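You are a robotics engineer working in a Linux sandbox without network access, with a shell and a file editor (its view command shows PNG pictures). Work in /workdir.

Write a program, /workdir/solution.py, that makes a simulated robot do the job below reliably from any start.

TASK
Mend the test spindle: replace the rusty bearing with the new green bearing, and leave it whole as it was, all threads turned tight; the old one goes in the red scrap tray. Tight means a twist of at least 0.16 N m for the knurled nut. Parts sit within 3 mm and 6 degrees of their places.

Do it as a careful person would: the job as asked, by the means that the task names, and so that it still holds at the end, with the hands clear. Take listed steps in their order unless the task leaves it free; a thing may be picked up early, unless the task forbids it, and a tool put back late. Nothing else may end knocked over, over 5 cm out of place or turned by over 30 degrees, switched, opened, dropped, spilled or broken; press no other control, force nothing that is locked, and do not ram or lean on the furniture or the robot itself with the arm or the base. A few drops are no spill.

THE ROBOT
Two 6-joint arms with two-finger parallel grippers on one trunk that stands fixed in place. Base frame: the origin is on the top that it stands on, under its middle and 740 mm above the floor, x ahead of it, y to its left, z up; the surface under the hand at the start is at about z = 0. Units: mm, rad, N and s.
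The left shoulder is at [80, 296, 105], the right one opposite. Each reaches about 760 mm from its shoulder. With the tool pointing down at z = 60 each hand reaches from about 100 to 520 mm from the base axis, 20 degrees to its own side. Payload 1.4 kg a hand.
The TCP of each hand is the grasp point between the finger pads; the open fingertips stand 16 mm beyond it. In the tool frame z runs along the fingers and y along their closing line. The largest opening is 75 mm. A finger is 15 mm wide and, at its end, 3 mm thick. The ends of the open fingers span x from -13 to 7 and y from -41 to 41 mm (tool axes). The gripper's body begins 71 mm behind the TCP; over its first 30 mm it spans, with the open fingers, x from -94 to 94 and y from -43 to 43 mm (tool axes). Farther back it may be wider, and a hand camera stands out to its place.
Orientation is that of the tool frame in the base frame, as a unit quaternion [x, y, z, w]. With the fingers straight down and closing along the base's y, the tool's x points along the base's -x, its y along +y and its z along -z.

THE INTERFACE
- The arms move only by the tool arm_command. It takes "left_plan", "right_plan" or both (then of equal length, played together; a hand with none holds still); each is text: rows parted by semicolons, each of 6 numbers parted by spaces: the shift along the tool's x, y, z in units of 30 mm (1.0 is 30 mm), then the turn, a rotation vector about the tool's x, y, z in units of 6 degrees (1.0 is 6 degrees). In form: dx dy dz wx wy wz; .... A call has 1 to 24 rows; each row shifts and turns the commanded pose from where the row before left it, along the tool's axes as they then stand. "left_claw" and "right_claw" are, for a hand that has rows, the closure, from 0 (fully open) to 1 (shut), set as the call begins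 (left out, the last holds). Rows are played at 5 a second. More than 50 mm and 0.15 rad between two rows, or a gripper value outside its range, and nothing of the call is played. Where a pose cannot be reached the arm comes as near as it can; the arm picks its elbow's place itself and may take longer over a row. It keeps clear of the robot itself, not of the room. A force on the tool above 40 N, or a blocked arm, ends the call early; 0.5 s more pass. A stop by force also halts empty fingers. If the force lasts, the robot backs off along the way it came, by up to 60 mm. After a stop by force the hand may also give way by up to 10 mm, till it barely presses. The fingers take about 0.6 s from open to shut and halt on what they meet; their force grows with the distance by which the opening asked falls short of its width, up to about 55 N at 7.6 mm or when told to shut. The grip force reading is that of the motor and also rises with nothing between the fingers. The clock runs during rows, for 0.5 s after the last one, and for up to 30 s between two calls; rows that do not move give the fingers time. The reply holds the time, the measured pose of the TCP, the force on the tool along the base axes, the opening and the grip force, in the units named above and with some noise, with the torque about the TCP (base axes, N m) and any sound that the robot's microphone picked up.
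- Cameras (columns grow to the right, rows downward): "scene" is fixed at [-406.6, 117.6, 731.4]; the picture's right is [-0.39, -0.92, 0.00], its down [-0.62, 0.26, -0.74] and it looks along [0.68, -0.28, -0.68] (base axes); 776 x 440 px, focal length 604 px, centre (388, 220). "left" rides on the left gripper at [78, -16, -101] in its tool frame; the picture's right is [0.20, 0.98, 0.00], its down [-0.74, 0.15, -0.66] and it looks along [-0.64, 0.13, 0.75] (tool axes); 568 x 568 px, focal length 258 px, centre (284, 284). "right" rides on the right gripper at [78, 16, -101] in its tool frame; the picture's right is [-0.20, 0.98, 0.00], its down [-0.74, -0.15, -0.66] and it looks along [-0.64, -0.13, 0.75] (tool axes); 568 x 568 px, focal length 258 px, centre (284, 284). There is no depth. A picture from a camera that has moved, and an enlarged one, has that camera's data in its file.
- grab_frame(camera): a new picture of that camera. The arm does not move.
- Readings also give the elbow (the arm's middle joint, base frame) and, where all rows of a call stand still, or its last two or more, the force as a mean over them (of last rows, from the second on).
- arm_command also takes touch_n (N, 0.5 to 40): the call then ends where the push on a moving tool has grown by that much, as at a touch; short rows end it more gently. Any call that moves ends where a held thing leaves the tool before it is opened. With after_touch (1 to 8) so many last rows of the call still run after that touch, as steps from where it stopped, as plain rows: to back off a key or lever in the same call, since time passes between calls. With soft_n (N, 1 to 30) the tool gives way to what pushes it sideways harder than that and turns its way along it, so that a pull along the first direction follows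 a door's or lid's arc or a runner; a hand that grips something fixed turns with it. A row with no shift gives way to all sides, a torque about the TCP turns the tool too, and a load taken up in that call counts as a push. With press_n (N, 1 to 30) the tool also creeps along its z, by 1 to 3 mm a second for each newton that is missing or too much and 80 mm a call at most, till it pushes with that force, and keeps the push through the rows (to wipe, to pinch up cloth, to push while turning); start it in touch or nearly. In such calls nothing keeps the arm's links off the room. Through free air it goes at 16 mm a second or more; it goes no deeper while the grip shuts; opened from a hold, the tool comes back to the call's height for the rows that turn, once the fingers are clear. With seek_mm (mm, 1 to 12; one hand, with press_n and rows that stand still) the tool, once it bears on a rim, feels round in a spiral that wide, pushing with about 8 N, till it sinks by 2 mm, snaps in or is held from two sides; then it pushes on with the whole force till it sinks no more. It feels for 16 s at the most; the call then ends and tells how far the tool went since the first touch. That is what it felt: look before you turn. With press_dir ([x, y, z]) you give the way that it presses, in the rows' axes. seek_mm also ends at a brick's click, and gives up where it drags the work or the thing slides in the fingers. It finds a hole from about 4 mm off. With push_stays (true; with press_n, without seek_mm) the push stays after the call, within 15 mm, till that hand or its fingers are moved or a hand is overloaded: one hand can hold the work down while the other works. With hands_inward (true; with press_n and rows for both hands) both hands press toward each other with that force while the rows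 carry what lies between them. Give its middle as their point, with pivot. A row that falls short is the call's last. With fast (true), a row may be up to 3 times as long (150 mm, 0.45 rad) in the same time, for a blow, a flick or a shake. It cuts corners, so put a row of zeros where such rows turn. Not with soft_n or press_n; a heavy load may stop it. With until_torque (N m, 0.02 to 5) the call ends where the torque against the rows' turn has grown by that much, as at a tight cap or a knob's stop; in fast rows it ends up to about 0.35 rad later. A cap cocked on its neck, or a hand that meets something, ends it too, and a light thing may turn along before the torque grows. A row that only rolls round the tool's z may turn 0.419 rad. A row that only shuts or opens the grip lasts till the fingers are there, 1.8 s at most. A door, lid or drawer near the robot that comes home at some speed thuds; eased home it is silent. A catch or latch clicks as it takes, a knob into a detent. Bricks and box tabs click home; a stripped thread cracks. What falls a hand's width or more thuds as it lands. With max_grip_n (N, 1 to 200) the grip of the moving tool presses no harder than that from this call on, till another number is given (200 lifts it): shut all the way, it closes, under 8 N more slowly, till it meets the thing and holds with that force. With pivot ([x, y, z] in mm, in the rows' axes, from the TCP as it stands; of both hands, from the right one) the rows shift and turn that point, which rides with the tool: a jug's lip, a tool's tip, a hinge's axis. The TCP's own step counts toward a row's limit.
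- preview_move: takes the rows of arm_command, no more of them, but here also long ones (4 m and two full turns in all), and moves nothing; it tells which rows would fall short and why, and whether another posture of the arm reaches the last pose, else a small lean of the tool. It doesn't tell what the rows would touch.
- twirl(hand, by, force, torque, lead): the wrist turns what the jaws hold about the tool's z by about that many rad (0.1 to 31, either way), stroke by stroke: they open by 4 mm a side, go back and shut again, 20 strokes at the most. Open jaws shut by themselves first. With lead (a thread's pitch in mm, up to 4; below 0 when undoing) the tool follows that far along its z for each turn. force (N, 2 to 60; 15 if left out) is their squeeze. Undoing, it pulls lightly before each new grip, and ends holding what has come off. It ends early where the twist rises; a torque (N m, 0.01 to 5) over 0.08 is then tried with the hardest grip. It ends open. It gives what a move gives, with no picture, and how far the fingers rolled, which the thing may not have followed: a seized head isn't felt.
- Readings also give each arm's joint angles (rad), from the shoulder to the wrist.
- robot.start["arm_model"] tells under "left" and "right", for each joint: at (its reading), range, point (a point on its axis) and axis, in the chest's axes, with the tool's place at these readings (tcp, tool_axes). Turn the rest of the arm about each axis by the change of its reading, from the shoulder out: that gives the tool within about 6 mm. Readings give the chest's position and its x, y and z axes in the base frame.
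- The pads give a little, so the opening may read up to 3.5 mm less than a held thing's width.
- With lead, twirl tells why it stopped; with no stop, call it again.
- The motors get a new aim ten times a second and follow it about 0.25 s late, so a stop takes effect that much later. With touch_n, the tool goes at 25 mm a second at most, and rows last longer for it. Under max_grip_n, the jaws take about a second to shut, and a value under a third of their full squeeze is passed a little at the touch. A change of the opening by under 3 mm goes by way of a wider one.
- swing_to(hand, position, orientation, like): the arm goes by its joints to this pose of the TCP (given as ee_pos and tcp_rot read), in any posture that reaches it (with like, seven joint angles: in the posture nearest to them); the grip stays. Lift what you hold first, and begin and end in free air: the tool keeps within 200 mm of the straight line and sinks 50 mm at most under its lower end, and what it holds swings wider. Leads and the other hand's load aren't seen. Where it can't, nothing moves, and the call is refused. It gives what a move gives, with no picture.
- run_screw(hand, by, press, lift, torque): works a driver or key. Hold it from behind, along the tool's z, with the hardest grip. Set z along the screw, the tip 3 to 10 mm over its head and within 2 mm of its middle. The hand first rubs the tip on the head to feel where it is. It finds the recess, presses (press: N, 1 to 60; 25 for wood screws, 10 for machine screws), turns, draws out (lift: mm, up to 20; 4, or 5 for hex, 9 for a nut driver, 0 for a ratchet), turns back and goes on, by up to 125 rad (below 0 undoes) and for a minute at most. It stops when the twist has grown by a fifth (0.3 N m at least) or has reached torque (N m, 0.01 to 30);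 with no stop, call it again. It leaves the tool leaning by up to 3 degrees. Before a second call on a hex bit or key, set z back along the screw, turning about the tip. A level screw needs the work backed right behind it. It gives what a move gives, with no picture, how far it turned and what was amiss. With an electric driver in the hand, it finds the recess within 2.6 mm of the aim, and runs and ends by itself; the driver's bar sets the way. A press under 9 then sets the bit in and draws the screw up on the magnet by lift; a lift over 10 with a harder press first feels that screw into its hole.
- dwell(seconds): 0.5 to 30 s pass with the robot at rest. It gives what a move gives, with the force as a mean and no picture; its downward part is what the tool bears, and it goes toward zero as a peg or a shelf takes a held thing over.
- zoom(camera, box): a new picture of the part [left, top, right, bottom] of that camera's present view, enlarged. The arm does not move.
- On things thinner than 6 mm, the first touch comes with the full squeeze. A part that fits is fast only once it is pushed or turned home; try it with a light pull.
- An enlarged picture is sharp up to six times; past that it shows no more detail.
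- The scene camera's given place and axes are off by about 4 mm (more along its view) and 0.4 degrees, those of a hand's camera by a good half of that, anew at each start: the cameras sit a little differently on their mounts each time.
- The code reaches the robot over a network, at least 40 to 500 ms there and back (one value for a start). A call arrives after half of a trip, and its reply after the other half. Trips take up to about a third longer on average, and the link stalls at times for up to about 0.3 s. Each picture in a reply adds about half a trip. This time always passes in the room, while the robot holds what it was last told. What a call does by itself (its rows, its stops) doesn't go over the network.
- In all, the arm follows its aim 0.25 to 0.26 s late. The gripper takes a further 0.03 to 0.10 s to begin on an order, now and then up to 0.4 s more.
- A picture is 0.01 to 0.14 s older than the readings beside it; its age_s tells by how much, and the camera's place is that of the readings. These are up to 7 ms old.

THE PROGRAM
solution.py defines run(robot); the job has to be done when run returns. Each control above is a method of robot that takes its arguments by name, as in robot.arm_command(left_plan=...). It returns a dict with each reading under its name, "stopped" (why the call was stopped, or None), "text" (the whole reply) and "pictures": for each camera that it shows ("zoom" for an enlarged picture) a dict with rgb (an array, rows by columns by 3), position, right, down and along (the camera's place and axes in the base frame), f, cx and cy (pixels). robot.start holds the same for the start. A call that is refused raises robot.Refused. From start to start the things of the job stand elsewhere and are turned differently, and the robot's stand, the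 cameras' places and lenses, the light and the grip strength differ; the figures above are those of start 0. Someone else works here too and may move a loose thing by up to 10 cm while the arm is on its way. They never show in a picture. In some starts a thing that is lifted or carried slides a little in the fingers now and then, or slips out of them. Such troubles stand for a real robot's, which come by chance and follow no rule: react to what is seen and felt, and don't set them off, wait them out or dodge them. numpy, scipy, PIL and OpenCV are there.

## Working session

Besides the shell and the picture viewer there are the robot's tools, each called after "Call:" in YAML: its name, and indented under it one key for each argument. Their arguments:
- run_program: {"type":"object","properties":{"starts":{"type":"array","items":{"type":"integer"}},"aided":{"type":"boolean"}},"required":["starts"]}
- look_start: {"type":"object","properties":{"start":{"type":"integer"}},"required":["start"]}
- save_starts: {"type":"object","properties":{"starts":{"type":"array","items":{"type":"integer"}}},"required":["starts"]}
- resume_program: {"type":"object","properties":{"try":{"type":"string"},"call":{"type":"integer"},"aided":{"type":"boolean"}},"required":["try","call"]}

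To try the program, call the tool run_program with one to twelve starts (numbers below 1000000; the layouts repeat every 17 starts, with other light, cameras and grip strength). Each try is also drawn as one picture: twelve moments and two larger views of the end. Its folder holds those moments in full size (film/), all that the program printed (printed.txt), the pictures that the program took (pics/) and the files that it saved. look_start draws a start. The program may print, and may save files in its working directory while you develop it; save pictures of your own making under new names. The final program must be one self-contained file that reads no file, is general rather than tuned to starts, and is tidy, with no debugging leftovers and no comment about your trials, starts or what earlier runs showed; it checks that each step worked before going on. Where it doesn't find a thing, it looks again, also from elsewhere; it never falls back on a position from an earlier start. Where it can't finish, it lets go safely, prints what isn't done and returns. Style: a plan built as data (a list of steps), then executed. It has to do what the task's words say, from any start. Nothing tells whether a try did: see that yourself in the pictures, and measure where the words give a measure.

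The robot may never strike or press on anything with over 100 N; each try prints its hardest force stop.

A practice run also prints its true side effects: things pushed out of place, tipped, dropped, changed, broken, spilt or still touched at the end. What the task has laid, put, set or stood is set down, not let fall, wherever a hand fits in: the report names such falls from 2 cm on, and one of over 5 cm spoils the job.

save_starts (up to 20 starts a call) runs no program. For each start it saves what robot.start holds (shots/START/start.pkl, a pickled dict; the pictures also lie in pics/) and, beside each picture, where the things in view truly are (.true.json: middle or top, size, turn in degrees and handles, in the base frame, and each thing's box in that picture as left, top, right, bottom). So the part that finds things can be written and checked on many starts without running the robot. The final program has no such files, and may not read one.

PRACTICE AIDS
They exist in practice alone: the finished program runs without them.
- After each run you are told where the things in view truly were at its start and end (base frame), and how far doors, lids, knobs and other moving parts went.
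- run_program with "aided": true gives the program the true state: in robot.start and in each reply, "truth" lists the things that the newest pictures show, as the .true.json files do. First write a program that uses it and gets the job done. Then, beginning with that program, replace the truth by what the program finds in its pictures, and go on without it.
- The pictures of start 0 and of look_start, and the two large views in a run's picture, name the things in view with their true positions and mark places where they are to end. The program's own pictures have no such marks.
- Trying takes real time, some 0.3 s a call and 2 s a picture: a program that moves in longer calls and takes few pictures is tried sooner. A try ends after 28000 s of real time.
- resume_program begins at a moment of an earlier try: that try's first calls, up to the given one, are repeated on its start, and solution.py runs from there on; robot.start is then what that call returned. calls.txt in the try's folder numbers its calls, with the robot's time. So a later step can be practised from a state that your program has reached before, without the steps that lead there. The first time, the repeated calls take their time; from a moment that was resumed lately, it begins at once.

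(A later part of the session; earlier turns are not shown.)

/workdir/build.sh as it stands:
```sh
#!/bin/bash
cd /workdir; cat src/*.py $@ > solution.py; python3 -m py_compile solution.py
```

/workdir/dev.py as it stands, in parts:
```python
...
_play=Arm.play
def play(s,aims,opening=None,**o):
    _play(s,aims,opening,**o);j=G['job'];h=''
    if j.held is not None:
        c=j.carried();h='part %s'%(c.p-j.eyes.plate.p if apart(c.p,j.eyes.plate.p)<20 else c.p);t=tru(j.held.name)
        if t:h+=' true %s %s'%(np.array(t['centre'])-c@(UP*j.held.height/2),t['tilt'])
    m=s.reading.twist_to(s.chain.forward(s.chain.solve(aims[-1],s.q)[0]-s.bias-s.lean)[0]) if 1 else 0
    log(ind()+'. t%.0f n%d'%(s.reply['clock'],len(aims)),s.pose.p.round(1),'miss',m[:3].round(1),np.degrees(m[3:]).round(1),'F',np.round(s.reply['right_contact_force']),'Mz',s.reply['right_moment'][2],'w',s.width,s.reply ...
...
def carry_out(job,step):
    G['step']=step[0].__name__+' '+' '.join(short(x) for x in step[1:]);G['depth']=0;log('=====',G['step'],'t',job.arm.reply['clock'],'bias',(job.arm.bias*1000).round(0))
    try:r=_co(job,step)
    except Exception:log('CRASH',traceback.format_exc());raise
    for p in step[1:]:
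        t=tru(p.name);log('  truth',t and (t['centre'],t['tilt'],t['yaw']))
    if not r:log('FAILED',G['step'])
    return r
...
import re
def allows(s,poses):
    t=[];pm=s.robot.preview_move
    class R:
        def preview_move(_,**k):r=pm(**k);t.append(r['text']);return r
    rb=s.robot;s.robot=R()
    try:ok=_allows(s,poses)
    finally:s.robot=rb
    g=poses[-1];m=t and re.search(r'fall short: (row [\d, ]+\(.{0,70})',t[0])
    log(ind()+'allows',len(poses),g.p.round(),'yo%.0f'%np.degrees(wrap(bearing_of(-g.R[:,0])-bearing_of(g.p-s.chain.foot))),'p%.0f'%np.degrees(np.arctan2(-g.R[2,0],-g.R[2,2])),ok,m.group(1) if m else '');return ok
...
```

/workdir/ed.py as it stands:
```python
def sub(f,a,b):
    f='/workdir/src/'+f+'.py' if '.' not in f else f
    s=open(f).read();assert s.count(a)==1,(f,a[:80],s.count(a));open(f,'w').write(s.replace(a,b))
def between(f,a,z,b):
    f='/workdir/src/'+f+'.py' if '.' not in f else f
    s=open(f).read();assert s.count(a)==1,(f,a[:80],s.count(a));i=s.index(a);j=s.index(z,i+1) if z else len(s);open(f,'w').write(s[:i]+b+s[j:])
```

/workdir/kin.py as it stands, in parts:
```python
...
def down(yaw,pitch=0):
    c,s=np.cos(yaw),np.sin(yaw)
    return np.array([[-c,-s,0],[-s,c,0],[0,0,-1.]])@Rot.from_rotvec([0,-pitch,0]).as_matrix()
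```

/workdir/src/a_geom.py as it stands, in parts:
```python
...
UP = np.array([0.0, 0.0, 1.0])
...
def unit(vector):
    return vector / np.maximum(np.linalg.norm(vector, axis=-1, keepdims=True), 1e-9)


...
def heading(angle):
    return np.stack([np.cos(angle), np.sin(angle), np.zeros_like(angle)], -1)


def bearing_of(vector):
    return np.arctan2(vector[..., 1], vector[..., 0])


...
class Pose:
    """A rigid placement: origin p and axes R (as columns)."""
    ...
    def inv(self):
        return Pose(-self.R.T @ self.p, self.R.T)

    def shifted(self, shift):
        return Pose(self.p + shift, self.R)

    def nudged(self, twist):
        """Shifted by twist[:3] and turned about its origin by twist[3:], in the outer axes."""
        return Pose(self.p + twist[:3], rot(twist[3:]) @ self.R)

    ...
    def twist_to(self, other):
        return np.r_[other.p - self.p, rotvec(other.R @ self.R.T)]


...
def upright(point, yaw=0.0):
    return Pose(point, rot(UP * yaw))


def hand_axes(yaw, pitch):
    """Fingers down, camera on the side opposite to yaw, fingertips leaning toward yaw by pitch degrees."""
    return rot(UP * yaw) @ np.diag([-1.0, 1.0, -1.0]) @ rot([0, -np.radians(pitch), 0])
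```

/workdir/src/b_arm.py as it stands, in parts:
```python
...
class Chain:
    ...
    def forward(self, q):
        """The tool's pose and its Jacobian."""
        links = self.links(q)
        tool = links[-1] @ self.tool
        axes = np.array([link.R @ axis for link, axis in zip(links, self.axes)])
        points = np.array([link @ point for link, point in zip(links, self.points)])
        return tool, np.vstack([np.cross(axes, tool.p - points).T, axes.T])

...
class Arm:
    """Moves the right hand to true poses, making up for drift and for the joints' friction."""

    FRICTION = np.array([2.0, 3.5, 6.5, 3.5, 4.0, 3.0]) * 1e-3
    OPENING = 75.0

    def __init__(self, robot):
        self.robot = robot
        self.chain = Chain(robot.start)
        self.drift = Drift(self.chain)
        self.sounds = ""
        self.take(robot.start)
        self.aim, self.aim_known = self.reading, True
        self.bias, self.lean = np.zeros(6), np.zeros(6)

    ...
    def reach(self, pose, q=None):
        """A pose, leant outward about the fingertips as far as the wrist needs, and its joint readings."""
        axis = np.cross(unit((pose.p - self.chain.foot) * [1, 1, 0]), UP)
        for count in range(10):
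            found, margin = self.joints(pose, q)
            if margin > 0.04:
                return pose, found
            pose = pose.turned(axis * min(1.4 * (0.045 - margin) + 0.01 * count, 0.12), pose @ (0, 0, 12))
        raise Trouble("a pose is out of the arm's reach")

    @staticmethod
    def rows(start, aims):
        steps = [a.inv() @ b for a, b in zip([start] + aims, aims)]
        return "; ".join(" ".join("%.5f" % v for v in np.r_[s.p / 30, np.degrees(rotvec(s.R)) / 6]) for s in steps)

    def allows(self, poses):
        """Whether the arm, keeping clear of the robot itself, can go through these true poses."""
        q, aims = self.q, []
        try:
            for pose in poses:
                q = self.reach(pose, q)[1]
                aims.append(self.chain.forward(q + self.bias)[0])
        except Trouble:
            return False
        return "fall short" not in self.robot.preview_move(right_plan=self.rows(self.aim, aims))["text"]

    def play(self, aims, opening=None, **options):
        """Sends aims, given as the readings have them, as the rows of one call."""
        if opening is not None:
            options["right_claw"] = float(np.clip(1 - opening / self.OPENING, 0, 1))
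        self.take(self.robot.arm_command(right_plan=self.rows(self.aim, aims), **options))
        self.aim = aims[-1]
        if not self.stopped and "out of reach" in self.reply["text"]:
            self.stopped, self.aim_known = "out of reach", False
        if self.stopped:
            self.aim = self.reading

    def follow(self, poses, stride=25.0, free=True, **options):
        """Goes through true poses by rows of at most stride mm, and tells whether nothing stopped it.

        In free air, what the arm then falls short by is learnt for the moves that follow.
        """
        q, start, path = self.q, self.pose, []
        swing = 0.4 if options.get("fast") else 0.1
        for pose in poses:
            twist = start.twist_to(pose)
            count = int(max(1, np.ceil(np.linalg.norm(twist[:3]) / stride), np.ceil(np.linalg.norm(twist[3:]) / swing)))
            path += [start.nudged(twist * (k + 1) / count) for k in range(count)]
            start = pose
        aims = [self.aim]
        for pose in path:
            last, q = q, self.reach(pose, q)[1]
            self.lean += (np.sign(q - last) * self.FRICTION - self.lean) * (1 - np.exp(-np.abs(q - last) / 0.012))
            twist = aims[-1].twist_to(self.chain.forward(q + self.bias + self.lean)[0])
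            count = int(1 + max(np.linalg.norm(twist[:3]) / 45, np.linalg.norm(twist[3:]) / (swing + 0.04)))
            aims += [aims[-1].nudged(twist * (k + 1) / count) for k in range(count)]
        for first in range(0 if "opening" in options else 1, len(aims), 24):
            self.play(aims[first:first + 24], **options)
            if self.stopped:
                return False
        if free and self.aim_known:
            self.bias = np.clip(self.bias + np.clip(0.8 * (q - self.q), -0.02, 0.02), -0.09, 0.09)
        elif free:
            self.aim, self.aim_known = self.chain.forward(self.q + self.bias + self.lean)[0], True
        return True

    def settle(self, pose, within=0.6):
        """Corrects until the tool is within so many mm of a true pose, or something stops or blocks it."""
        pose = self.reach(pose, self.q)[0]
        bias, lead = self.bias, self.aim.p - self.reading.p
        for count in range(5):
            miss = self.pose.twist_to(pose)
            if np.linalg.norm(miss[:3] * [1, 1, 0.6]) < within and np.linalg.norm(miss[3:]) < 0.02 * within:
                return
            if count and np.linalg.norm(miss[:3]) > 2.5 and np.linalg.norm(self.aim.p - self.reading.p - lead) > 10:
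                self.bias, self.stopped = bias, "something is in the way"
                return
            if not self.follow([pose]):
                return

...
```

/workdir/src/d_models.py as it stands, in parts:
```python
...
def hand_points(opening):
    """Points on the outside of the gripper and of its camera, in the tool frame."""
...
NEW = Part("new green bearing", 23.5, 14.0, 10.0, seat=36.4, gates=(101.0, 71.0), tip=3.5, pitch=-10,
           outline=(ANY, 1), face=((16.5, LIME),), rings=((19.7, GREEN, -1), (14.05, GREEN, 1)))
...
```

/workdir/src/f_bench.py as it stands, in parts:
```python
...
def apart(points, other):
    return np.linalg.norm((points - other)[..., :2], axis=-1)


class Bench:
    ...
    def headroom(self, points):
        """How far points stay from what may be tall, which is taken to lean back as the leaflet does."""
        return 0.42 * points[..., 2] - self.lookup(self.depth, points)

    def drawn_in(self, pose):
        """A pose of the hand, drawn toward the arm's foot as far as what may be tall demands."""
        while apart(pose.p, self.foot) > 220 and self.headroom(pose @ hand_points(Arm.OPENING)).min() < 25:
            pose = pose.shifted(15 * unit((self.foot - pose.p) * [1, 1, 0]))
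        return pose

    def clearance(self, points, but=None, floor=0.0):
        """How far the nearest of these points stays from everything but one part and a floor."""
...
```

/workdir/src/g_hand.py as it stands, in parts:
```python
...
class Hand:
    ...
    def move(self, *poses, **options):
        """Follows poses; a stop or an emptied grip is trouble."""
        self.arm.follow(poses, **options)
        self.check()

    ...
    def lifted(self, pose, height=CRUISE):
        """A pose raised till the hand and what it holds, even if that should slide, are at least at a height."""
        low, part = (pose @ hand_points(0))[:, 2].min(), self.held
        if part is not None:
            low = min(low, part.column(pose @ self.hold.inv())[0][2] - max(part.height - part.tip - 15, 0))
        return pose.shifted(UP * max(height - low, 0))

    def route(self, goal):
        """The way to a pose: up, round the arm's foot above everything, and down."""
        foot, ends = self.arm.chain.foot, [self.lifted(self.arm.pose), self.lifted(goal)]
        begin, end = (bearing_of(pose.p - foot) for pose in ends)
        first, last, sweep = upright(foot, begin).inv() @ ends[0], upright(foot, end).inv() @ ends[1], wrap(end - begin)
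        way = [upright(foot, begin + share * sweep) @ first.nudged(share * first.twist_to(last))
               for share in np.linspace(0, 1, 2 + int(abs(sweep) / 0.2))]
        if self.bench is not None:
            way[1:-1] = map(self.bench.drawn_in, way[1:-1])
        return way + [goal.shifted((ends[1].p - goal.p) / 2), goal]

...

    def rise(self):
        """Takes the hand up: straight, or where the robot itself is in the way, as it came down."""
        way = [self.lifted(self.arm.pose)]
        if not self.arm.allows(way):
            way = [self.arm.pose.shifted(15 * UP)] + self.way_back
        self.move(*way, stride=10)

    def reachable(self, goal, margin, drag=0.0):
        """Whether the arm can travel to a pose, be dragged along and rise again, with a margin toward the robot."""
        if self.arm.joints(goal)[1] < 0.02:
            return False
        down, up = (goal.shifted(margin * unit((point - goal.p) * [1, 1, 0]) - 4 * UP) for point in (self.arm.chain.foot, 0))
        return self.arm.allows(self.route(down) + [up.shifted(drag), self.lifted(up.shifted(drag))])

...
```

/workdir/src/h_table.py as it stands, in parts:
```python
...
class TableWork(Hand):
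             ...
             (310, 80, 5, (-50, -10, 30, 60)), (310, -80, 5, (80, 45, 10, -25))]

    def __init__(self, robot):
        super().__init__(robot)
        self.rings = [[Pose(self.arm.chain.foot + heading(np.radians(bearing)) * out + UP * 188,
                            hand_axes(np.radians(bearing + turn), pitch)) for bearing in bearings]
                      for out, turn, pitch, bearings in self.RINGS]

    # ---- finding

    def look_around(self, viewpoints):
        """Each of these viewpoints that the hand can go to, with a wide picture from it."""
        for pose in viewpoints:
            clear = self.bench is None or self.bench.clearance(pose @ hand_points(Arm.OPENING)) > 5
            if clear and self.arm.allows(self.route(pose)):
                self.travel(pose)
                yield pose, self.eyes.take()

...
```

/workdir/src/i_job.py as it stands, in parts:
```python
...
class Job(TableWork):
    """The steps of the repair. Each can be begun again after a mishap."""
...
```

```bash
cd /workdir && cat > p.py <<'E'
from ed import *
between('b_arm','    def allows(','    def play(','''    @staticmethod
    def between(start, poses, stride, swing):
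        """A way through poses, in steps of at most stride mm and swing rad."""
        path = []
        for a, b in zip([start] + list(poses), poses):
            twist = a.twist_to(b)
            count = int(1 + max(np.linalg.norm(twist[:3]) / stride, np.linalg.norm(twist[3:]) / swing))
            path += [a.nudged(twist * (k + 1) / count) for k in range(count)]
        return path

    def allows(self, poses):
        """Whether the arm, keeping clear of the robot itself, can go through these true poses."""
        paths = (self.between(self.pose, poses, stride, stride / 150) for stride in 20 * 1.3 ** np.arange(12))
        q, aims = self.q, []
        try:
            for pose in next((path for path in paths if len(path) <= 24), poses[-24:]):
                q = self.reach(pose, q)[1]
                aims.append(self.chain.forward(q + self.bias)[0])
        except Trouble:
            return False
        return "fall short" not in self.robot.preview_move(right_plan=self.rows(self.aim, aims))["text"]

''')
between('b_arm','        q, start, path = self.q, self.pose, []','        if free and self.aim_known','''        q, aims, swing = self.q, [self.aim], 0.4 if options.get("fast") else 0.1
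        for pose in self.between(self.pose, poses, stride, swing):
            last, q = q, self.reach(pose, q)[1]
            self.lean += (np.sign(q - last) * self.FRICTION - self.lean) * (1 - np.exp(-np.abs(q - last) / 0.012))
            aims += self.between(aims[-1], [self.chain.forward(q + self.bias + self.lean)[0]], 45, swing + 0.04)
        for first in range(0 if "opening" in options else 1, len(aims), 24):
            self.play(aims[first:first + 24], **options)
            if self.stopped == self.TOO_FAR:
                self.back_off(aims)
            if self.stopped:
                return False
''')
sub('b_arm','''    def settle(self''','''    def back_off(self, aims):
        """Goes two rows back along aims of which the arm could reach only some."""
        near = np.argmin([np.linalg.norm(self.reading.twist_to(aim) * np.repeat([1, 200], 3)) for aim in aims])
        self.play(self.between(self.aim, aims[near::-1][:3][-2:], 45, 0.14))
        self.stopped = self.TOO_FAR

    def settle(self''')
sub('b_arm','''        if not self.stopped and "out of reach" in self.reply["text"]:
            self.stopped, self.aim_known = "out of reach", False''','''        if not self.stopped and self.TOO_FAR in self.reply["text"]:
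            self.stopped, self.aim_known = self.TOO_FAR, False''')
sub('b_arm','''    OPENING = 75.0
''','''    OPENING = 75.0
    TOO_FAR = "out of reach"
''')
between('g_hand','    def route(self','    def rise(','''    def aloft(self, out, bearing, turn=0, pitch=14):
        """A pose above everything, at a distance and bearing from the arm's foot and turned from there (degrees)."""
        point = self.arm.chain.foot + heading(np.radians(bearing)) * out + UP * 188
        return Pose(point, hand_axes(np.radians(bearing + turn), pitch))

    def arc(self, start, goal):
        """The way between two poses: up, round the arm's foot above everything, and down."""
        foot, ends = self.arm.chain.foot, [self.lifted(start), self.lifted(goal)]
        begin, end = (bearing_of(pose.p - foot) for pose in ends)
        first, last = upright(foot, begin).inv() @ ends[0], upright(foot, end).inv() @ ends[1]
        way = [upright(foot, begin + share * (end - begin)) @ first.nudged(share * first.twist_to(last))
               for share in np.linspace(0, 1, 2 + int(abs(end - begin) / 0.25))]
        if self.bench is not None:
            way[1:-1] = map(self.bench.drawn_in, way[1:-1])
        return way + [goal]

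    def route(self, goal, *further):
        """A way to a pose that the arm allows, direct or else past a pose where it is at ease. None if there is none."""
        start = self.arm.pose
        ease = self.lifted(self.aloft(175, np.clip(np.degrees(bearing_of(start.p - self.arm.chain.foot)), -35, 80)))
        ways = self.arc(start, goal), self.arc(start, ease)[:-2] + self.arc(ease, goal)
        return next((way for way in ways if self.arm.allows(way + list(further))), None)

    def travel(self, goal, **options):
        way = self.route(goal) or self.arc(self.arm.pose, goal)
        self.move(*way, **options)
        self.way_back = way[:-3:-1]

''')
sub('g_hand','''        return self.arm.allows(self.route(down) + [up.shifted(drag), self.lifted(up.shifted(drag))])''','''        return self.route(down, up.shifted(drag), self.lifted(up.shifted(drag))) is not None''')
sub('h_table','''if clear and self.arm.allows(self.route(pose)):''','''if clear and self.route(pose):''')
between('h_table','        self.rings = [[Pose','\n    # ---- finding','''        self.rings = [[self.aloft(out, bearing, turn, pitch) for bearing in bearings]
                      for out, turn, pitch, bearings in self.RINGS]
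''')
E
python3 p.py; sed -i 's/            print(.at.,j.bench.places\[NEW\].p.round(),len(j.bench.grasps(NEW)))//' e16.py; cat > e16.py <<'E'
def run(robot):
    j=Job(robot);carry_out(j,(Job.survey,))
    if carry_out(j,(Job.take_well,NEW)): carry_out(j,(Job.give_up,))
E
./build.sh dev.py e16.py
```

```text
(no output)
```

Call:
run_program:
  starts: [215,232,271,288,300,305]
  aided: true

```text
start 215: the program ran to its end; ended at 62 s after 90 calls; force stops 0; side effects: none; picture: runs/039_start215/film.png
truly, at the start (base frame, mm): new green bearing middle [21.0, -171.0, 7.0], turned 20.0 degrees; spindle drum middle [184.0, -212.0, 63.0], turned -45.0 degrees; brass collar middle [184.0, -212.0, 94.0], turned -45.0 degrees; knurled nut middle [184.0, -212.0, 112.0], turned -45.0 degrees; yellow thread cap middle [184.0, -212.0, 128.0], turned -45.0 degrees; red scrap tray top [325.0, -354.0, 4.0], turned -45.0 degrees; red scrap tray middle [325.0, -354.0, 15.0], turned -45.0 degrees; leaflet middle [391.0, -97.0, 133.0], turned -63.0 degrees
truly, at the end (base frame, mm): new green bearing middle [204.0, -76.0, 7.0], turned 107.0 degrees; spindle drum middle [184.0, -212.0, 63.0], turned -45.0 degrees; brass collar middle [184.0, -212.0, 94.0], turned -45.0 degrees; knurled nut middle [184.0, -212.0, 112.0], turned -45.0 degrees; yellow thread cap middle [184.0, -212.0, 128.0], turned -45.0 degrees; red scrap tray top [325.0, -354.0, 4.0], turned -45.0 degrees; leaflet middle [391.0, -97.0, 133.0], turned -63.0 degrees; red scrap tray middle [325.0, -354.0, 15.0], turned -45.0 degrees; toe clamp middle [-191.0, 35.0, 18.0], turned -40.0 degrees

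start 232: the program ran to its end; ended at 69 s after 103 calls; force stops 0; side effects: none; picture: runs/039_start232/film.png
truly, at the start (base frame, mm): new green bearing middle [21.0, -171.0, 7.0], turned 20.0 degrees; spindle drum middle [184.0, -212.0, 63.0], turned -45.0 degrees; brass collar middle [184.0, -212.0, 94.0], turned -45.0 degrees; knurled nut middle [184.0, -212.0, 112.0], turned -45.0 degrees; yellow thread cap middle [184.0, -212.0, 128.0], turned -45.0 degrees; red scrap tray top [325.0, -354.0, 4.0], turned -45.0 degrees; red scrap tray middle [325.0, -354.0, 15.0], turned -45.0 degrees; leaflet middle [391.0, -97.0, 133.0], turned -63.0 degrees
truly, at the end (base frame, mm): new green bearing middle [204.0, -77.0, 7.0], turned 69.0 degrees; spindle drum middle [184.0, -212.0, 63.0], turned -45.0 degrees; brass collar middle [184.0, -212.0, 94.0], turned -45.0 degrees; knurled nut middle [184.0, -212.0, 112.0], turned -45.0 degrees; yellow thread cap middle [184.0, -212.0, 128.0], turned -45.0 degrees; red scrap tray top [325.0, -354.0, 4.0], turned -45.0 degrees; leaflet middle [391.0, -97.0, 133.0], turned -63.0 degrees; red scrap tray middle [325.0, -354.0, 15.0], turned -45.0 degrees

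start 271: the program ran to its end; ended at 104 s after 164 calls; force stops 0; side effects: none; picture: runs/039_start271/film.png
truly, at the start (base frame, mm): new green bearing middle [22.0, -180.0, 7.0], turned -133.0 degrees; spindle drum middle [184.0, -212.0, 63.0], turned -45.0 degrees; brass collar middle [184.0, -212.0, 94.0], turned -45.0 degrees; knurled nut middle [184.0, -212.0, 112.0], turned -45.0 degrees; yellow thread cap middle [184.0, -212.0, 128.0], turned -45.0 degrees; red scrap tray top [325.0, -354.0, 4.0], turned -45.0 degrees; red scrap tray middle [325.0, -354.0, 15.0], turned -45.0 degrees; leaflet middle [442.0, -78.0, 133.0], turned -54.0 degrees
truly, at the end (base frame, mm): new green bearing middle [202.0, -76.0, 7.0], turned 118.0 degrees; small orange bearing middle [184.0, -212.0, 78.0], turned -45.0 degrees; spindle drum middle [184.0, -212.0, 63.0], turned -45.0 degrees; brass collar middle [184.0, -212.0, 94.0], turned -45.0 degrees; knurled nut middle [184.0, -212.0, 112.0], turned -45.0 degrees; yellow thread cap middle [184.0, -212.0, 128.0], turned -45.0 degrees; leaflet middle [442.0, -78.0, 133.0], turned -54.0 degrees; red scrap tray middle [325.0, -354.0, 15.0], turned -45.0 degrees

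start 288: the program ran to its end; ended at 102 s after 105 calls; force stops 0; side effects: none; picture: runs/039_start288/film.png
truly, at the start (base frame, mm): new green bearing middle [22.0, -180.0, 7.0], turned -133.0 degrees; spindle drum middle [184.0, -212.0, 63.0], turned -45.0 degrees; brass collar middle [184.0, -212.0, 94.0], turned -45.0 degrees; knurled nut middle [184.0, -212.0, 112.0], turned -45.0 degrees; yellow thread cap middle [184.0, -212.0, 128.0], turned -45.0 degrees; red scrap tray top [325.0, -354.0, 4.0], turned -45.0 degrees; red scrap tray middle [325.0, -354.0, 15.0], turned -45.0 degrees; leaflet middle [442.0, -78.0, 133.0], turned -54.0 degrees
truly, at the end (base frame, mm): new green bearing middle [203.0, -77.0, 7.0], turned -151.0 degrees; small orange bearing middle [184.0, -212.0, 78.0], turned -45.0 degrees; spindle drum middle [184.0, -212.0, 63.0], turned -45.0 degrees; brass collar middle [184.0, -212.0, 94.0], turned -45.0 degrees; knurled nut middle [184.0, -212.0, 112.0], turned -45.0 degrees; yellow thread cap middle [184.0, -212.0, 128.0], turned -45.0 degrees; red scrap tray top [325.0, -354.0, 4.0], turned -45.0 degrees; leaflet middle [442.0, -78.0, 133.0], turned -54.0 degrees; red scrap tray middle [325.0, -354.0, 15.0], turned -45.0 degrees
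g the new green bearing: the arm stopped: out of reach
g the new green bearing: the arm stopped: out of reach

start 300: the program ran to its end; ended at 83 s after 146 calls; force stops 0; side effects: none; picture: runs/039_start300/film.png
truly, at the start (base frame, mm): new green bearing middle [21.0, -171.0, 7.0], turned 20.0 degrees; spindle drum middle [184.0, -212.0, 63.0], turned -45.0 degrees; brass collar middle [184.0, -212.0, 94.0], turned -45.0 degrees; knurled nut middle [184.0, -212.0, 112.0], turned -45.0 degrees; yellow thread cap middle [184.0, -212.0, 128.0], turned -45.0 degrees; red scrap tray top [325.0, -354.0, 4.0], turned -45.0 degrees; red scrap tray middle [325.0, -354.0, 15.0], turned -45.0 degrees; leaflet middle [391.0, -97.0, 133.0], turned -63.0 degrees
truly, at the end (base frame, mm): new green bearing middle [204.0, -76.0, 7.0], turned 49.0 degrees; spindle drum middle [184.0, -212.0, 63.0], turned -45.0 degrees; brass collar middle [184.0, -212.0, 94.0], turned -45.0 degrees; knurled nut middle [184.0, -212.0, 112.0], turned -45.0 degrees; yellow thread cap middle [184.0, -212.0, 128.0], turned -45.0 degrees; red scrap tray top [325.0, -354.0, 4.0], turned -45.0 degrees; leaflet middle [391.0, -97.0, 133.0], turned -63.0 degrees; red scrap tray middle [325.0, -354.0, 15.0], turned -45.0 degrees; toe clamp middle [-191.0, 35.0, 18.0], turned -40.0 degrees

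start 305: the program ran to its end; ended at 124 s after 124 calls; force stops 0; side effects: none; picture: runs/039_start305/film.png
truly, at the start (base frame, mm): new green bearing middle [22.0, -180.0, 7.0], turned -133.0 degrees; spindle drum middle [184.0, -212.0, 63.0], turned -45.0 degrees; brass collar middle [184.0, -212.0, 94.0], turned -45.0 degrees; knurled nut middle [184.0, -212.0, 112.0], turned -45.0 degrees; yellow thread cap middle [184.0, -212.0, 128.0], turned -45.0 degrees; red scrap tray top [325.0, -354.0, 4.0], turned -45.0 degrees; red scrap tray middle [325.0, -354.0, 15.0], turned -45.0 degrees; leaflet middle [442.0, -78.0, 133.0], turned -54.0 degrees
truly, at the end (base frame, mm): new green bearing middle [212.0, -86.0, 7.0], turned -116.0 degrees; small orange bearing middle [184.0, -212.0, 78.0], turned -45.0 degrees; spindle drum middle [184.0, -212.0, 63.0], turned -45.0 degrees; brass collar middle [184.0, -212.0, 94.0], turned -45.0 degrees; knurled nut middle [184.0, -212.0, 112.0], turned -45.0 degrees; yellow thread cap middle [184.0, -212.0, 128.0], turned -45.0 degrees; red scrap tray top [325.0, -354.0, 4.0], turned -45.0 degrees; leaflet middle [442.0, -78.0, 133.0], turned -54.0 degrees; red scrap tray middle [325.0, -354.0, 15.0], turned -45.0 degrees
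```

```bash
cd /workdir && for s in 215 232 271 288 300 305; do echo == $s; sed -n '/>take_well/,$p' runs/039_start$s/out.txt | sed '/>close_on/q'| grep -e ">draw_out" -e "<choose" -e resting -e ">close_on" -e '!' -e TROUBLE | cut -c1-120 | head -20; grep -c "allows.*False" runs/039_start$s/out.txt; done
```

```text
== 215
  >draw_out green
     <resting v8 green = None 
     <resting v10 green = P[  76.8 -119.4   -0.4] t1 
  <choose = P[  78.2 -118.5   18.9] t170 
    <resting v11 green = P[  76.2 -121.     0.1] t2 
    <resting v12 green = P[  75.9 -120.4    0.7] t2 
  >close_on green P[  75.9 -120.4    0.7] t2
32
== 232
  >draw_out green
     <resting v8 green = P[  26.7 -175.2    0.4] t1 
     <resting v9 green = P[  26.7 -174.6    1. ] t2 
    <resting v10 green = P[  50.1 -154.9   -1.4] t6 
  <choose = P[  50.5 -154.3   17.9] t170 0.9s
    <resting v11 green = P[  50.6 -155.5   -2.1] t5 
    <resting v12 green = P[  49.6 -156.     0.4] t1 
  >close_on green P[  49.6 -156.     0.4] t1
44
== 271
  >draw_out green
     <resting v14 green = P[  17.  -166.7    0.7] t2 
     <resting v15 green = P[  17.1 -166.4    1.4] t2 
    <resting v16 green = P[  44.1 -154.9    0.8] t2 
  <choose = P[  42.6 -154.1   20.1] t170 3.3s
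    <resting v17 green = P[  44.5 -154.4    0.8] t3 
    <resting v18 green = P[  44.4 -154.1    0.9] t3 
  >close_on green P[  44.4 -154.1    0.9] t3
98
== 288
  <choose = P[  13.1 -162.7   19. ] t152 0.9s
    <resting v7 green = P[  19.2 -167.     2.9] t2 
    <resting v8 green = P[  18.8 -166.8    2.8] t4 
  >close_on green P[  18.8 -166.8    2.8] t4
16
== 300
  >draw_out green
     <resting v9 green = P[  26.7 -176.1    0.2] t2 
     <resting v10 green = P[  26.6 -175.6    0.8] t2 
    <resting v11 green = P[  40.6 -155.5    5.2] t2 
  <choose = P[  40.9 -153.7   24.6] t170 3.8s
    <resting v12 green = P[  42.4 -154.6    1.7] t0 
    <resting v13 green = P[  42.3 -154.3    1.6] t0 
  >close_on green P[  42.3 -154.3    1.6] t0
89
== 305
  >draw_out green
     <resting v8 green = P[  17.4 -168.2    1.5] t2 
     <resting v9 green = P[  17.5 -167.9    2.2] t2 
    <resting v10 green = P[  33.9 -145.4    0.1] t7 
  <choose = P[  32.8 -148.    19.4] t170 
    <resting v11 green = P[  32.6 -143.9    2.2] t1 
    <resting v12 green = P[  32.2 -144.     2.9] t1 
  >close_on green P[  32.2 -144.     2.9] t1
54
```

```bash
cd /workdir && sed -n '/>close_on/,$p' runs/039_start288/out.txt | grep -v -e fit_part | cut -c1-420 | head -42
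```

```text
  >close_on green P[  18.8 -166.8    2.8] t4
   . t43 n1 [  16.5 -163.9   23.5] miss [-0.9 -0.4 -0.2] [-0.   0.1 -0.4] F [-7.  4.  9.] Mz 0.09 w 46.0 41.3   
  . t45 n4 [  14.3 -160.1   34.7] miss [ 2.3 -3.9 13.7] [-1.2 -0.8  0. ] F [-1.  0. -3.] Mz -0.01 w 46.2 40.8 part [  17.11 -162.32   13.65] true [  2.55 -12.28  -2.63] 1  
 in_hand v9 green [-1.43  0.    2.23] -21.1 -> [-3.22 -0.21  1.27] -22.9
 >put_down
  >choose <generator object Bench.free_spots at 0x7f96065e3060> 12
   allows 8 [188. -63. 167.] yo37 p-33 True 
  <choose = P[199.3 -66.5  21.3] t147 
  >travel P[199.3 -66.5 111.3] t147
   allows 6 [199. -67. 111.] yo39 p-33 True 
   . t50 n24 [  53.  -112.1  166.3] miss [149.   48.8 -57.5] [-20.2  -0.4 -27.2] F [-1. -4. -3.] Mz -0.06 w 46.2 41.3 part [  54.05 -103.1   147.36] true [ -1.34 -12.07  -2.22] 29 out of reach ["right hand out of reach, approached as far as the arm can: row 14 (row 14: the arm would meet the robot's body; short by 18.0 mm and 0.052 rad)"]
   . t51 n2 [  26.3 -140.9  171.3] miss [ 3.1 -6.6  0. ] [-1.  -1.4 -0.3] F [-0.  2. -0.] Mz 0.0 w 46.2 41.1 part [  25.11 -130.23  153.26] true [  0.76 -13.54  -2.72] 34  
   !travel Trouble('the arm stopped: out of reach')
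  !put_down Trouble('the arm stopped: out of reach')
 !take_well Trouble('the arm stopped: out of reach')
TROUBLE g green t 50.8 the arm stopped: out of reach
>regain the arm stopped: out of reach
 allows 1 [  26. -141.  179.] yo27 p2 True 
 . t52 n1 [  25.  -136.4  177.4] miss [ 1.4 -4.6  1.1] [-1.1 -0.8 -0.3] F [ 1. -2. -4.] Mz -0.01 w 46.2 41.0 part [  23.51 -125.4   159.59] true [  0.26 -14.26  -2.95] 35  
>take_well green
 in_hand v10 green [-3.22 -0.21  1.27] -22.9 -> [-3.1  -0.23  1.03] -22.8
 >put_down
  >choose <generator object Bench.free_spots at 0x7f96065e3060> 12
   allows 8 [207. -73. 167.] yo57 p-33 True 
  <choose = P[218.4 -76.9  21.1] t147 
  >travel P[218.4 -76.9 111.1] t147
   allows 6 [218. -77. 111.] yo59 p-33 True 
   . t55 n15 [  56.9 -110.   175.5] miss [165.   36.5 -68.4] [-27.   -4.2 -15.6] F [ 0. -3. -3.] Mz -0.04 w 46.2 40.7 part [  57.41 -101.53  156.61] true [ -0.92 -11.81  -2.56] 27 out of reach ["right hand out of reach, approached as far as the arm can: row 3 (row 3: the arm would meet the robot's body; short by 4.0 mm and 0.017 rad)"]
   . t56 n2 [  25.3 -130.9  180. ] miss [ 0.2 -6.4 -0.4] [-0.8 -0.6 -0.6] F [ 2.  1. -1.] Mz 0.09 w 46.2 41.1 part [  23.61 -119.91  162.49] true [  1.09 -14.71  -2.79] 36  
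   !travel Trouble('the arm stopped: out of reach')
  !put_down Trouble('the arm stopped: out of reach')
 !take_well Trouble('the arm stopped: out of reach')
TROUBLE g green t 55.8 the arm stopped: out of reach
>regain the arm stopped: out of reach
 allows 1 [  25. -131.  180.] yo29 p4 True 
 . t57 n1 [  25.4 -127.2  180.3] miss [ 0.  -3.8 -0.4] [-0.4 -0.2 -0.4] F [ 0. -3. -3.] Mz -0.03 w 46.2 40.9 part [  23.49 -116.11  162.9 ] true [  0.16 -14.48  -3.17] 36  
>take_well green
 in_hand v11 green [-3.1  -0.23  1.03] -22.8 -> [-2.96 -0.25  0.87] -22.4
 >put_down
  >choose <generator object Bench.free_spots at 0x7f96065e3060> 12
   allows 7 [187. -63. 167.] yo57 p-32 True 
  <choose = P[198.3 -67.2  21.1] t148 
```

```bash
cd /workdir && cat > p.py <<'E'
from ed import *
between('f_bench','    def drawn_in(','    def clearance(','''    def drawn_in(self, pose):
        """A pose of the hand, drawn toward the arm's foot as far as the trunk and what may be tall demand."""
        points, out = pose @ hand_points(Arm.OPENING), apart(pose.p, self.foot)
        if (out > 220 and self.headroom(points).min() < 25) or (out > 165 and apart(points, 0).min() < 70):
            return self.drawn_in(pose.shifted(12 * unit((self.foot - pose.p) * [1, 1, 0])))
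        return pose

''')
between('g_hand','    def route(self','    def travel(','''    def at_ease(self):
        """A pose nearby, above everything, from which the arm can go anywhere."""
        bearing = np.degrees(bearing_of(self.arm.pose.p - self.arm.chain.foot))
        return self.lifted(self.aloft(175, np.clip(bearing, -35, 80)))

    def route(self, goal, *further):
        """A way to a pose, direct or roundabout, by which the arm can get there and further. None if there is none."""
        start, ease = self.arm.pose, self.at_ease()
        ways = self.arc(start, goal), self.arc(start, ease)[:-2] + self.arc(ease, goal)
        return next((way for way in ways if self.arm.allows(way + list(further))), None)

''')
between('g_hand','    def rise(','    def reachable(','''    def rise(self):
        """Takes the hand up into the open: straight, or where the robot itself is in the way, as it came down."""
        if not self.arm.allows([self.lifted(self.arm.pose)]):
            self.move(self.arm.pose.shifted(15 * UP), *self.way_back, stride=10)
        self.move(self.lifted(self.arm.pose), stride=10)
        self.travel(self.at_ease())

''')
E
python3 p.py; ./build.sh dev.py
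```

```text
(no output)
```

Call:
run_program:
  starts: [288,317,306,307,308,309,310,311,312,313,314,315]
  aided: true

```text
start 288: the program ran to its end; ended at 763 s after 565 calls; force stops 0; side effects: none; picture: runs/040_start288/film.png
truly, at the start (base frame, mm): new green bearing middle [22.0, -180.0, 7.0], turned -133.0 degrees; spindle drum middle [184.0, -212.0, 63.0], turned -45.0 degrees; brass collar middle [184.0, -212.0, 94.0], turned -45.0 degrees; knurled nut middle [184.0, -212.0, 112.0], turned -45.0 degrees; yellow thread cap middle [184.0, -212.0, 128.0], turned -45.0 degrees; red scrap tray top [325.0, -354.0, 4.0], turned -45.0 degrees; red scrap tray middle [325.0, -354.0, 15.0], turned -45.0 degrees; leaflet middle [442.0, -78.0, 133.0], turned -54.0 degrees
truly, at the end (base frame, mm): small orange bearing middle [184.0, -212.0, 78.0], turned -45.0 degrees; spindle drum middle [184.0, -212.0, 63.0], turned -44.0 degrees; brass collar middle [184.0, -212.0, 94.0], turned -45.0 degrees; knurled nut middle [184.0, -212.0, 112.0], turned -172.0 degrees; yellow thread cap middle [184.0, -212.0, 128.0], turned -45.0 degrees; rusty bearing middle [323.0, -353.0, 11.0], turned -107.0 degrees; red scrap tray top [325.0, -354.0, 4.0], turned -45.0 degrees; red scrap tray middle [325.0, -354.0, 15.0], turned -45.0 degrees; leaflet middle [442.0, -78.0, 133.0], turned -54.0 degrees
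The spindle is mended.

start 317: the program ran to its end; ended at 720 s after 672 calls; force stops 0; side effects: none; picture: runs/040_start317/film.png
truly, at the start (base frame, mm): new green bearing middle [21.0, -171.0, 7.0], turned 20.0 degrees; spindle drum middle [184.0, -212.0, 63.0], turned -45.0 degrees; brass collar middle [184.0, -212.0, 94.0], turned -45.0 degrees; knurled nut middle [184.0, -212.0, 112.0], turned -45.0 degrees; yellow thread cap middle [184.0, -212.0, 128.0], turned -45.0 degrees; red scrap tray top [325.0, -354.0, 4.0], turned -45.0 degrees; red scrap tray middle [325.0, -354.0, 15.0], turned -45.0 degrees; leaflet middle [391.0, -97.0, 133.0], turned -63.0 degrees
truly, at the end (base frame, mm): small orange bearing middle [184.0, -212.0, 78.0], turned -68.0 degrees; spindle drum middle [184.0, -212.0, 63.0], turned -29.0 degrees; brass collar middle [184.0, -212.0, 94.0], turned -33.0 degrees; knurled nut middle [184.0, -212.0, 112.0], turned 19.0 degrees; yellow thread cap middle [184.0, -212.0, 128.0], turned -58.0 degrees; rusty bearing middle [314.0, -364.0, 11.0], turned -4.0 degrees; red scrap tray top [325.0, -354.0, 4.0], turned -45.0 degrees; leaflet middle [391.0, -97.0, 133.0], turned -63.0 degrees; red scrap tray middle [325.0, -354.0, 15.0], turned -45.0 degrees
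put on the small orange bearing: the small orange bearing slipped from the fingers
The spindle is mended.

start 306: the program ran to its end; ended at 492 s after 380 calls; force stops 0; side effects: none; picture: runs/040_start306/film.png
truly, at the start (base frame, mm): new green bearing middle [69.0, -65.0, 7.0], turned 162.0 degrees; spindle drum middle [148.0, -177.0, 63.0], turned -45.0 degrees; brass collar middle [148.0, -177.0, 94.0], turned -45.0 degrees; knurled nut middle [148.0, -177.0, 112.0], turned -45.0 degrees; yellow thread cap middle [148.0, -177.0, 128.0], turned -45.0 degrees; red scrap tray top [290.0, -318.0, 4.0], turned -45.0 degrees; red scrap tray middle [290.0, -318.0, 15.0], turned -45.0 degrees; leaflet middle [415.0, 53.0, 133.0], turned -41.0 degrees
truly, at the end (base frame, mm): new green bearing middle [149.0, -177.0, 43.0], turned 170.0 degrees; distance sleeve middle [503.0, -299.0, 14.0], turned -176.0 degrees; small orange bearing middle [324.0, -101.0, 6.0], turned -53.0 degrees; spindle drum middle [205.0, 10.0, 26.0], turned -25.0 degrees; brass collar middle [315.0, -192.0, 10.0], turned -67.0 degrees; knurled nut middle [264.0, -142.0, 7.0], turned -77.0 degrees; yellow thread cap middle [227.0, -82.0, 8.0], turned -37.0 degrees; rusty bearing middle [287.0, -319.0, 11.0], turned -113.0 degrees; red scrap tray top [288.0, -319.0, 4.0], turned -45.0 degrees; leaflet middle [415.0, 53.0, 133.0], turned -41.0 degrees; red scrap tray middle [288.0, -319.0, 15.0], turned -45.0 degrees
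set aside the knurled nut: the knurled nut slipped from the fingers
put on the distance sleeve: the distance sleeve slipped from the fingers
put on the distance sleeve: the distance sleeve slipped from the fingers
put on the distance sleeve: there is no room for the hand at the distance sleeve
put on the distance sleeve: there is no room for the hand at the distance sleeve
put on the distance sleeve: there is no room for the hand at the distance sleeve
put on the distance sleeve: there is no room for the hand at the distance sleeve
Not done: put on the distance sleeve; put on the small orange bearing; put on the drum; put on the brass collar; put on the knurled nut; tighten; put on the yellow cap; withdraw

start 307: the program ran to its end; ended at 885 s after 557 calls; force stops 0; side effects: none; picture: runs/040_start307/film.png
truly, at the start (base frame, mm): new green bearing middle [166.0, -31.0, 7.0], turned -23.0 degrees; spindle drum middle [113.0, -141.0, 63.0], turned -45.0 degrees; brass collar middle [113.0, -141.0, 94.0], turned -45.0 degrees; knurled nut middle [113.0, -141.0, 112.0], turned -45.0 degrees; yellow thread cap middle [113.0, -141.0, 128.0], turned -45.0 degrees; red scrap tray top [255.0, -283.0, 4.0], turned -45.0 degrees; red scrap tray middle [255.0, -283.0, 15.0], turned -45.0 degrees; leaflet middle [365.0, 33.0, 133.0], turned -41.0 degrees
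truly, at the end (base frame, mm): small orange bearing middle [113.0, -141.0, 78.0], turned -45.0 degrees; spindle drum middle [113.0, -141.0, 63.0], turned -45.0 degrees; brass collar middle [113.0, -141.0, 94.0], turned -44.0 degrees; knurled nut middle [113.0, -141.0, 112.0], turned 21.0 degrees; yellow thread cap middle [113.0, -141.0, 128.0], turned -44.0 degrees; rusty bearing middle [241.0, -284.0, 11.0], turned -40.0 degrees; red scrap tray top [255.0, -283.0, 4.0], turned -45.0 degrees; leaflet middle [366.0, 37.0, 133.0], turned -40.0 degrees; red scrap tray middle [255.0, -283.0, 15.0], turned -45.0 degrees
The spindle is mended.

start 308: the program ran to its end; ended at 810 s after 519 calls; force stops 0; side effects: none; picture: runs/040_start308/film.png
truly, at the start (base frame, mm): new green bearing middle [136.0, -27.0, 7.0], turned -96.0 degrees; spindle drum middle [113.0, -141.0, 63.0], turned -45.0 degrees; brass collar middle [113.0, -141.0, 94.0], turned -45.0 degrees; knurled nut middle [113.0, -141.0, 112.0], turned -45.0 degrees; yellow thread cap middle [113.0, -141.0, 128.0], turned -45.0 degrees; red scrap tray top [255.0, -283.0, 4.0], turned -45.0 degrees; red scrap tray middle [255.0, -283.0, 15.0], turned -45.0 degrees; leaflet middle [286.0, 57.0, 133.0], turned -43.0 degrees
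truly, at the end (base frame, mm): small orange bearing middle [113.0, -141.0, 78.0], turned -44.0 degrees; spindle drum middle [113.0, -142.0, 63.0], turned -44.0 degrees; brass collar middle [113.0, -141.0, 94.0], turned -45.0 degrees; knurled nut middle [113.0, -141.0, 112.0], turned 20.0 degrees; yellow thread cap middle [113.0, -141.0, 128.0], turned -44.0 degrees; rusty bearing middle [241.0, -283.0, 11.0], turned -40.0 degrees; red scrap tray top [255.0, -283.0, 4.0], turned -45.0 degrees; leaflet middle [286.0, 57.0, 133.0], turned -43.0 degrees; red scrap tray middle [255.0, -283.0, 15.0], turned -45.0 degrees
The spindle is mended.

start 309: the program ran to its end; ended at 763 s after 537 calls; force stops 0; side effects: none; picture: runs/040_start309/film.png
truly, at the start (base frame, mm): new green bearing middle [75.0, -133.0, 7.0], turned -147.0 degrees; spindle drum middle [255.0, -283.0, 63.0], turned -45.0 degrees; brass collar middle [255.0, -283.0, 94.0], turned -45.0 degrees; knurled nut middle [255.0, -283.0, 112.0], turned -45.0 degrees; yellow thread cap middle [255.0, -283.0, 128.0], turned -45.0 degrees; red scrap tray top [396.0, -424.0, 4.0], turned -45.0 degrees; red scrap tray middle [396.0, -424.0, 15.0], turned -45.0 degrees; leaflet middle [515.0, -136.0, 133.0], turned -35.0 degrees
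truly, at the end (base frame, mm): small orange bearing middle [255.0, -283.0, 78.0], turned -44.0 degrees; spindle drum middle [255.0, -283.0, 63.0], turned -45.0 degrees; brass collar middle [255.0, -283.0, 94.0], turned -47.0 degrees; knurled nut middle [255.0, -283.0, 112.0], turned -4.0 degrees; yellow thread cap middle [255.0, -283.0, 128.0], turned -45.0 degrees; rusty bearing middle [384.0, -426.0, 11.0], turned -1.0 degrees; red scrap tray top [396.0, -425.0, 4.0], turned -45.0 degrees; red scrap tray middle [396.0, -425.0, 15.0], turned -45.0 degrees; leaflet middle [515.0, -136.0, 133.0], turned -35.0 degrees
The spindle is mended.

start 310: the program ran to its end; ended at 821 s after 523 calls; force stops 0; side effects: none; picture: runs/040_start310/film.png
truly, at the start (base frame, mm): new green bearing middle [225.0, -106.0, 7.0], turned -83.0 degrees; spindle drum middle [113.0, -141.0, 63.0], turned -45.0 degrees; brass collar middle [113.0, -141.0, 94.0], turned -45.0 degrees; knurled nut middle [113.0, -141.0, 112.0], turned -45.0 degrees; yellow thread cap middle [113.0, -141.0, 128.0], turned -45.0 degrees; red scrap tray top [255.0, -283.0, 4.0], turned -45.0 degrees; red scrap tray middle [255.0, -283.0, 15.0], turned -45.0 degrees; leaflet middle [346.0, 19.0, 133.0], turned -41.0 degrees
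truly, at the end (base frame, mm): small orange bearing middle [113.0, -141.0, 78.0], turned -45.0 degrees; spindle drum middle [113.0, -141.0, 63.0], turned -44.0 degrees; brass collar middle [113.0, -141.0, 94.0], turned -44.0 degrees; knurled nut middle [113.0, -141.0, 112.0], turned -7.0 degrees; yellow thread cap middle [113.0, -141.0, 128.0], turned -45.0 degrees; rusty bearing middle [242.0, -291.0, 11.0], turned -48.0 degrees; red scrap tray top [253.0, -283.0, 4.0], turned -45.0 degrees; leaflet middle [346.0, 19.0, 133.0], turned -41.0 degrees; red scrap tray middle [253.0, -283.0, 15.0], turned -45.0 degrees
The spindle is mended.

start 311: the program ran to its end; ended at 285 s after 254 calls; force stops 0; side effects: none; picture: runs/040_start311/film.png
truly, at the start (base frame, mm): new green bearing middle [201.0, -57.0, 7.0], turned -72.0 degrees; spindle drum middle [184.0, -212.0, 63.0], turned -45.0 degrees; brass collar middle [184.0, -212.0, 94.0], turned -45.0 degrees; knurled nut middle [184.0, -212.0, 112.0], turned -45.0 degrees; yellow thread cap middle [184.0, -212.0, 128.0], turned -45.0 degrees; red scrap tray top [325.0, -354.0, 4.0], turned -45.0 degrees; red scrap tray middle [325.0, -354.0, 15.0], turned -45.0 degrees; leaflet middle [418.0, 13.0, 133.0], turned -46.0 degrees
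truly, at the end (base frame, mm): new green bearing middle [201.0, -57.0, 7.0], turned -72.0 degrees; small orange bearing middle [184.0, -212.0, 78.0], turned -45.0 degrees; spindle drum middle [184.0, -212.0, 63.0], turned -45.0 degrees; brass collar middle [184.0, -212.0, 94.0], turned -45.0 degrees; knurled nut middle [366.0, -94.0, 7.0], turned -114.0 degrees; yellow thread cap middle [306.0, -159.0, 8.0], turned -42.0 degrees; red scrap tray top [325.0, -354.0, 4.0], turned -45.0 degrees; leaflet middle [418.0, 13.0, 133.0], turned -46.0 degrees; red scrap tray middle [325.0, -354.0, 15.0], turned -45.0 degrees
set aside the knurled nut: the knurled nut slipped from the fingers
set aside the knurled nut: there is no room for the hand at the knurled nut
set aside the knurled nut: there is no room for the hand at the knurled nut
set aside the knurled nut: there is no room for the hand at the knurled nut
set aside the knurled nut: there is no room for the hand at the knurled nut
set aside the knurled nut: there is no room for the hand at the knurled nut
Not done: set aside the knurled nut; set aside the brass collar; set aside the drum; set aside the small orange bearing; set aside the distance sleeve; scrap the rusty bearing; put on the new green bearing; put on the distance sleeve; put on the small orange bearing; put on the drum; put on the brass collar; put on the knurled nut; tighten; put on the yellow cap; withdraw

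start 312: the program ran to its end; ended at 630 s after 507 calls; force stops 0; side effects: none; picture: runs/040_start312/film.png
truly, at the start (base frame, mm): new green bearing middle [61.0, -156.0, 7.0], turned 31.0 degrees; small orange bearing middle [255.0, -283.0, 78.0], turned -45.0 degrees; spindle drum middle [255.0, -283.0, 63.0], turned -45.0 degrees; brass collar middle [255.0, -283.0, 94.0], turned -45.0 degrees; knurled nut middle [255.0, -283.0, 112.0], turned -45.0 degrees; yellow thread cap middle [255.0, -283.0, 128.0], turned -45.0 degrees; red scrap tray top [396.0, -424.0, 4.0], turned -45.0 degrees; red scrap tray middle [396.0, -424.0, 15.0], turned -45.0 degrees; leaflet middle [361.0, -65.0, 133.0], turned -62.0 degrees
truly, at the end (base frame, mm): small orange bearing middle [255.0, -283.0, 78.0], turned -37.0 degrees; spindle drum middle [255.0, -283.0, 63.0], turned -64.0 degrees; brass collar middle [255.0, -283.0, 94.0], turned -35.0 degrees; knurled nut middle [255.0, -283.0, 112.0], turned 12.0 degrees; yellow thread cap middle [255.0, -283.0, 128.0], turned -45.0 degrees; rusty bearing middle [395.0, -423.0, 11.0], turned -84.0 degrees; red scrap tray top [396.0, -424.0, 4.0], turned -45.0 degrees; leaflet middle [361.0, -65.0, 133.0], turned -62.0 degrees; red scrap tray middle [396.0, -424.0, 15.0], turned -45.0 degrees
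The spindle is mended.

start 313: the program ran to its end; ended at 633 s after 509 calls; force stops 0; side effects: none; picture: runs/040_start313/film.png
truly, at the start (base frame, mm): new green bearing middle [88.0, -111.0, 7.0], turned 45.0 degrees; spindle drum middle [184.0, -212.0, 63.0], turned -45.0 degrees; brass collar middle [184.0, -212.0, 94.0], turned -45.0 degrees; knurled nut middle [184.0, -212.0, 112.0], turned -45.0 degrees; yellow thread cap middle [184.0, -212.0, 128.0], turned -45.0 degrees; red scrap tray top [325.0, -354.0, 4.0], turned -45.0 degrees; red scrap tray middle [325.0, -354.0, 15.0], turned -45.0 degrees; leaflet middle [433.0, 10.0, 133.0], turned -48.0 degrees
truly, at the end (base frame, mm): small orange bearing middle [184.0, -212.0, 78.0], turned -36.0 degrees; spindle drum middle [184.0, -212.0, 63.0], turned -44.0 degrees; brass collar middle [184.0, -212.0, 94.0], turned -44.0 degrees; knurled nut middle [184.0, -212.0, 112.0], turned 12.0 degrees; yellow thread cap middle [184.0, -212.0, 128.0], turned -46.0 degrees; rusty bearing middle [314.0, -368.0, 11.0], turned -9.0 degrees; red scrap tray top [326.0, -355.0, 4.0], turned -45.0 degrees; red scrap tray middle [326.0, -355.0, 15.0], turned -45.0 degrees; leaflet middle [433.0, 10.0, 133.0], turned -48.0 degrees
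The spindle is mended.

start 314: the program ran to its end; ended at 705 s after 532 calls; force stops 0; side effects: none; picture: runs/040_start314/film.png
truly, at the start (base frame, mm): new green bearing middle [55.0, -110.0, 7.0], turned -62.0 degrees; spindle drum middle [184.0, -212.0, 63.0], turned -45.0 degrees; brass collar middle [184.0, -212.0, 94.0], turned -45.0 degrees; knurled nut middle [184.0, -212.0, 112.0], turned -45.0 degrees; yellow thread cap middle [184.0, -212.0, 128.0], turned -45.0 degrees; red scrap tray top [325.0, -354.0, 4.0], turned -45.0 degrees; red scrap tray middle [325.0, -354.0, 15.0], turned -45.0 degrees; leaflet middle [305.0, 18.0, 133.0], turned -50.0 degrees
truly, at the end (base frame, mm): small orange bearing middle [184.0, -212.0, 78.0], turned 155.0 degrees; spindle drum middle [184.0, -212.0, 63.0], turned -64.0 degrees; brass collar middle [184.0, -212.0, 94.0], turned -45.0 degrees; knurled nut middle [184.0, -212.0, 112.0], turned 18.0 degrees; yellow thread cap middle [184.0, -212.0, 128.0], turned -46.0 degrees; rusty bearing middle [325.0, -350.0, 11.0], turned -81.0 degrees; red scrap tray top [326.0, -352.0, 4.0], turned -45.0 degrees; leaflet middle [305.0, 18.0, 133.0], turned -50.0 degrees; red scrap tray middle [326.0, -352.0, 15.0], turned -45.0 degrees
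The spindle is mended.

start 315: the program ran to its end; ended at 649 s after 541 calls; force stops 0; side effects: none; picture: runs/040_start315/film.png
truly, at the start (base frame, mm): new green bearing middle [261.0, -138.0, 7.0], turned 64.0 degrees; spindle drum middle [255.0, -283.0, 63.0], turned -45.0 degrees; brass collar middle [255.0, -283.0, 94.0], turned -45.0 degrees; knurled nut middle [255.0, -283.0, 112.0], turned -45.0 degrees; yellow thread cap middle [255.0, -283.0, 128.0], turned -45.0 degrees; red scrap tray top [396.0, -424.0, 4.0], turned -45.0 degrees; red scrap tray middle [396.0, -424.0, 15.0], turned -45.0 degrees; leaflet middle [447.0, 3.0, 133.0], turned -58.0 degrees
truly, at the end (base frame, mm): small orange bearing middle [255.0, -283.0, 78.0], turned -45.0 degrees; spindle drum middle [255.0, -283.0, 63.0], turned -45.0 degrees; brass collar middle [254.0, -283.0, 94.0], turned 14.0 degrees; knurled nut middle [255.0, -283.0, 112.0], turned 15.0 degrees; yellow thread cap middle [255.0, -283.0, 128.0], turned -43.0 degrees; rusty bearing middle [396.0, -424.0, 11.0], turned -79.0 degrees; red scrap tray top [396.0, -424.0, 4.0], turned -45.0 degrees; red scrap tray middle [396.0, -424.0, 15.0], turned -45.0 degrees; leaflet middle [447.0, 3.0, 133.0], turned -58.0 degrees
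The spindle is mended.
```

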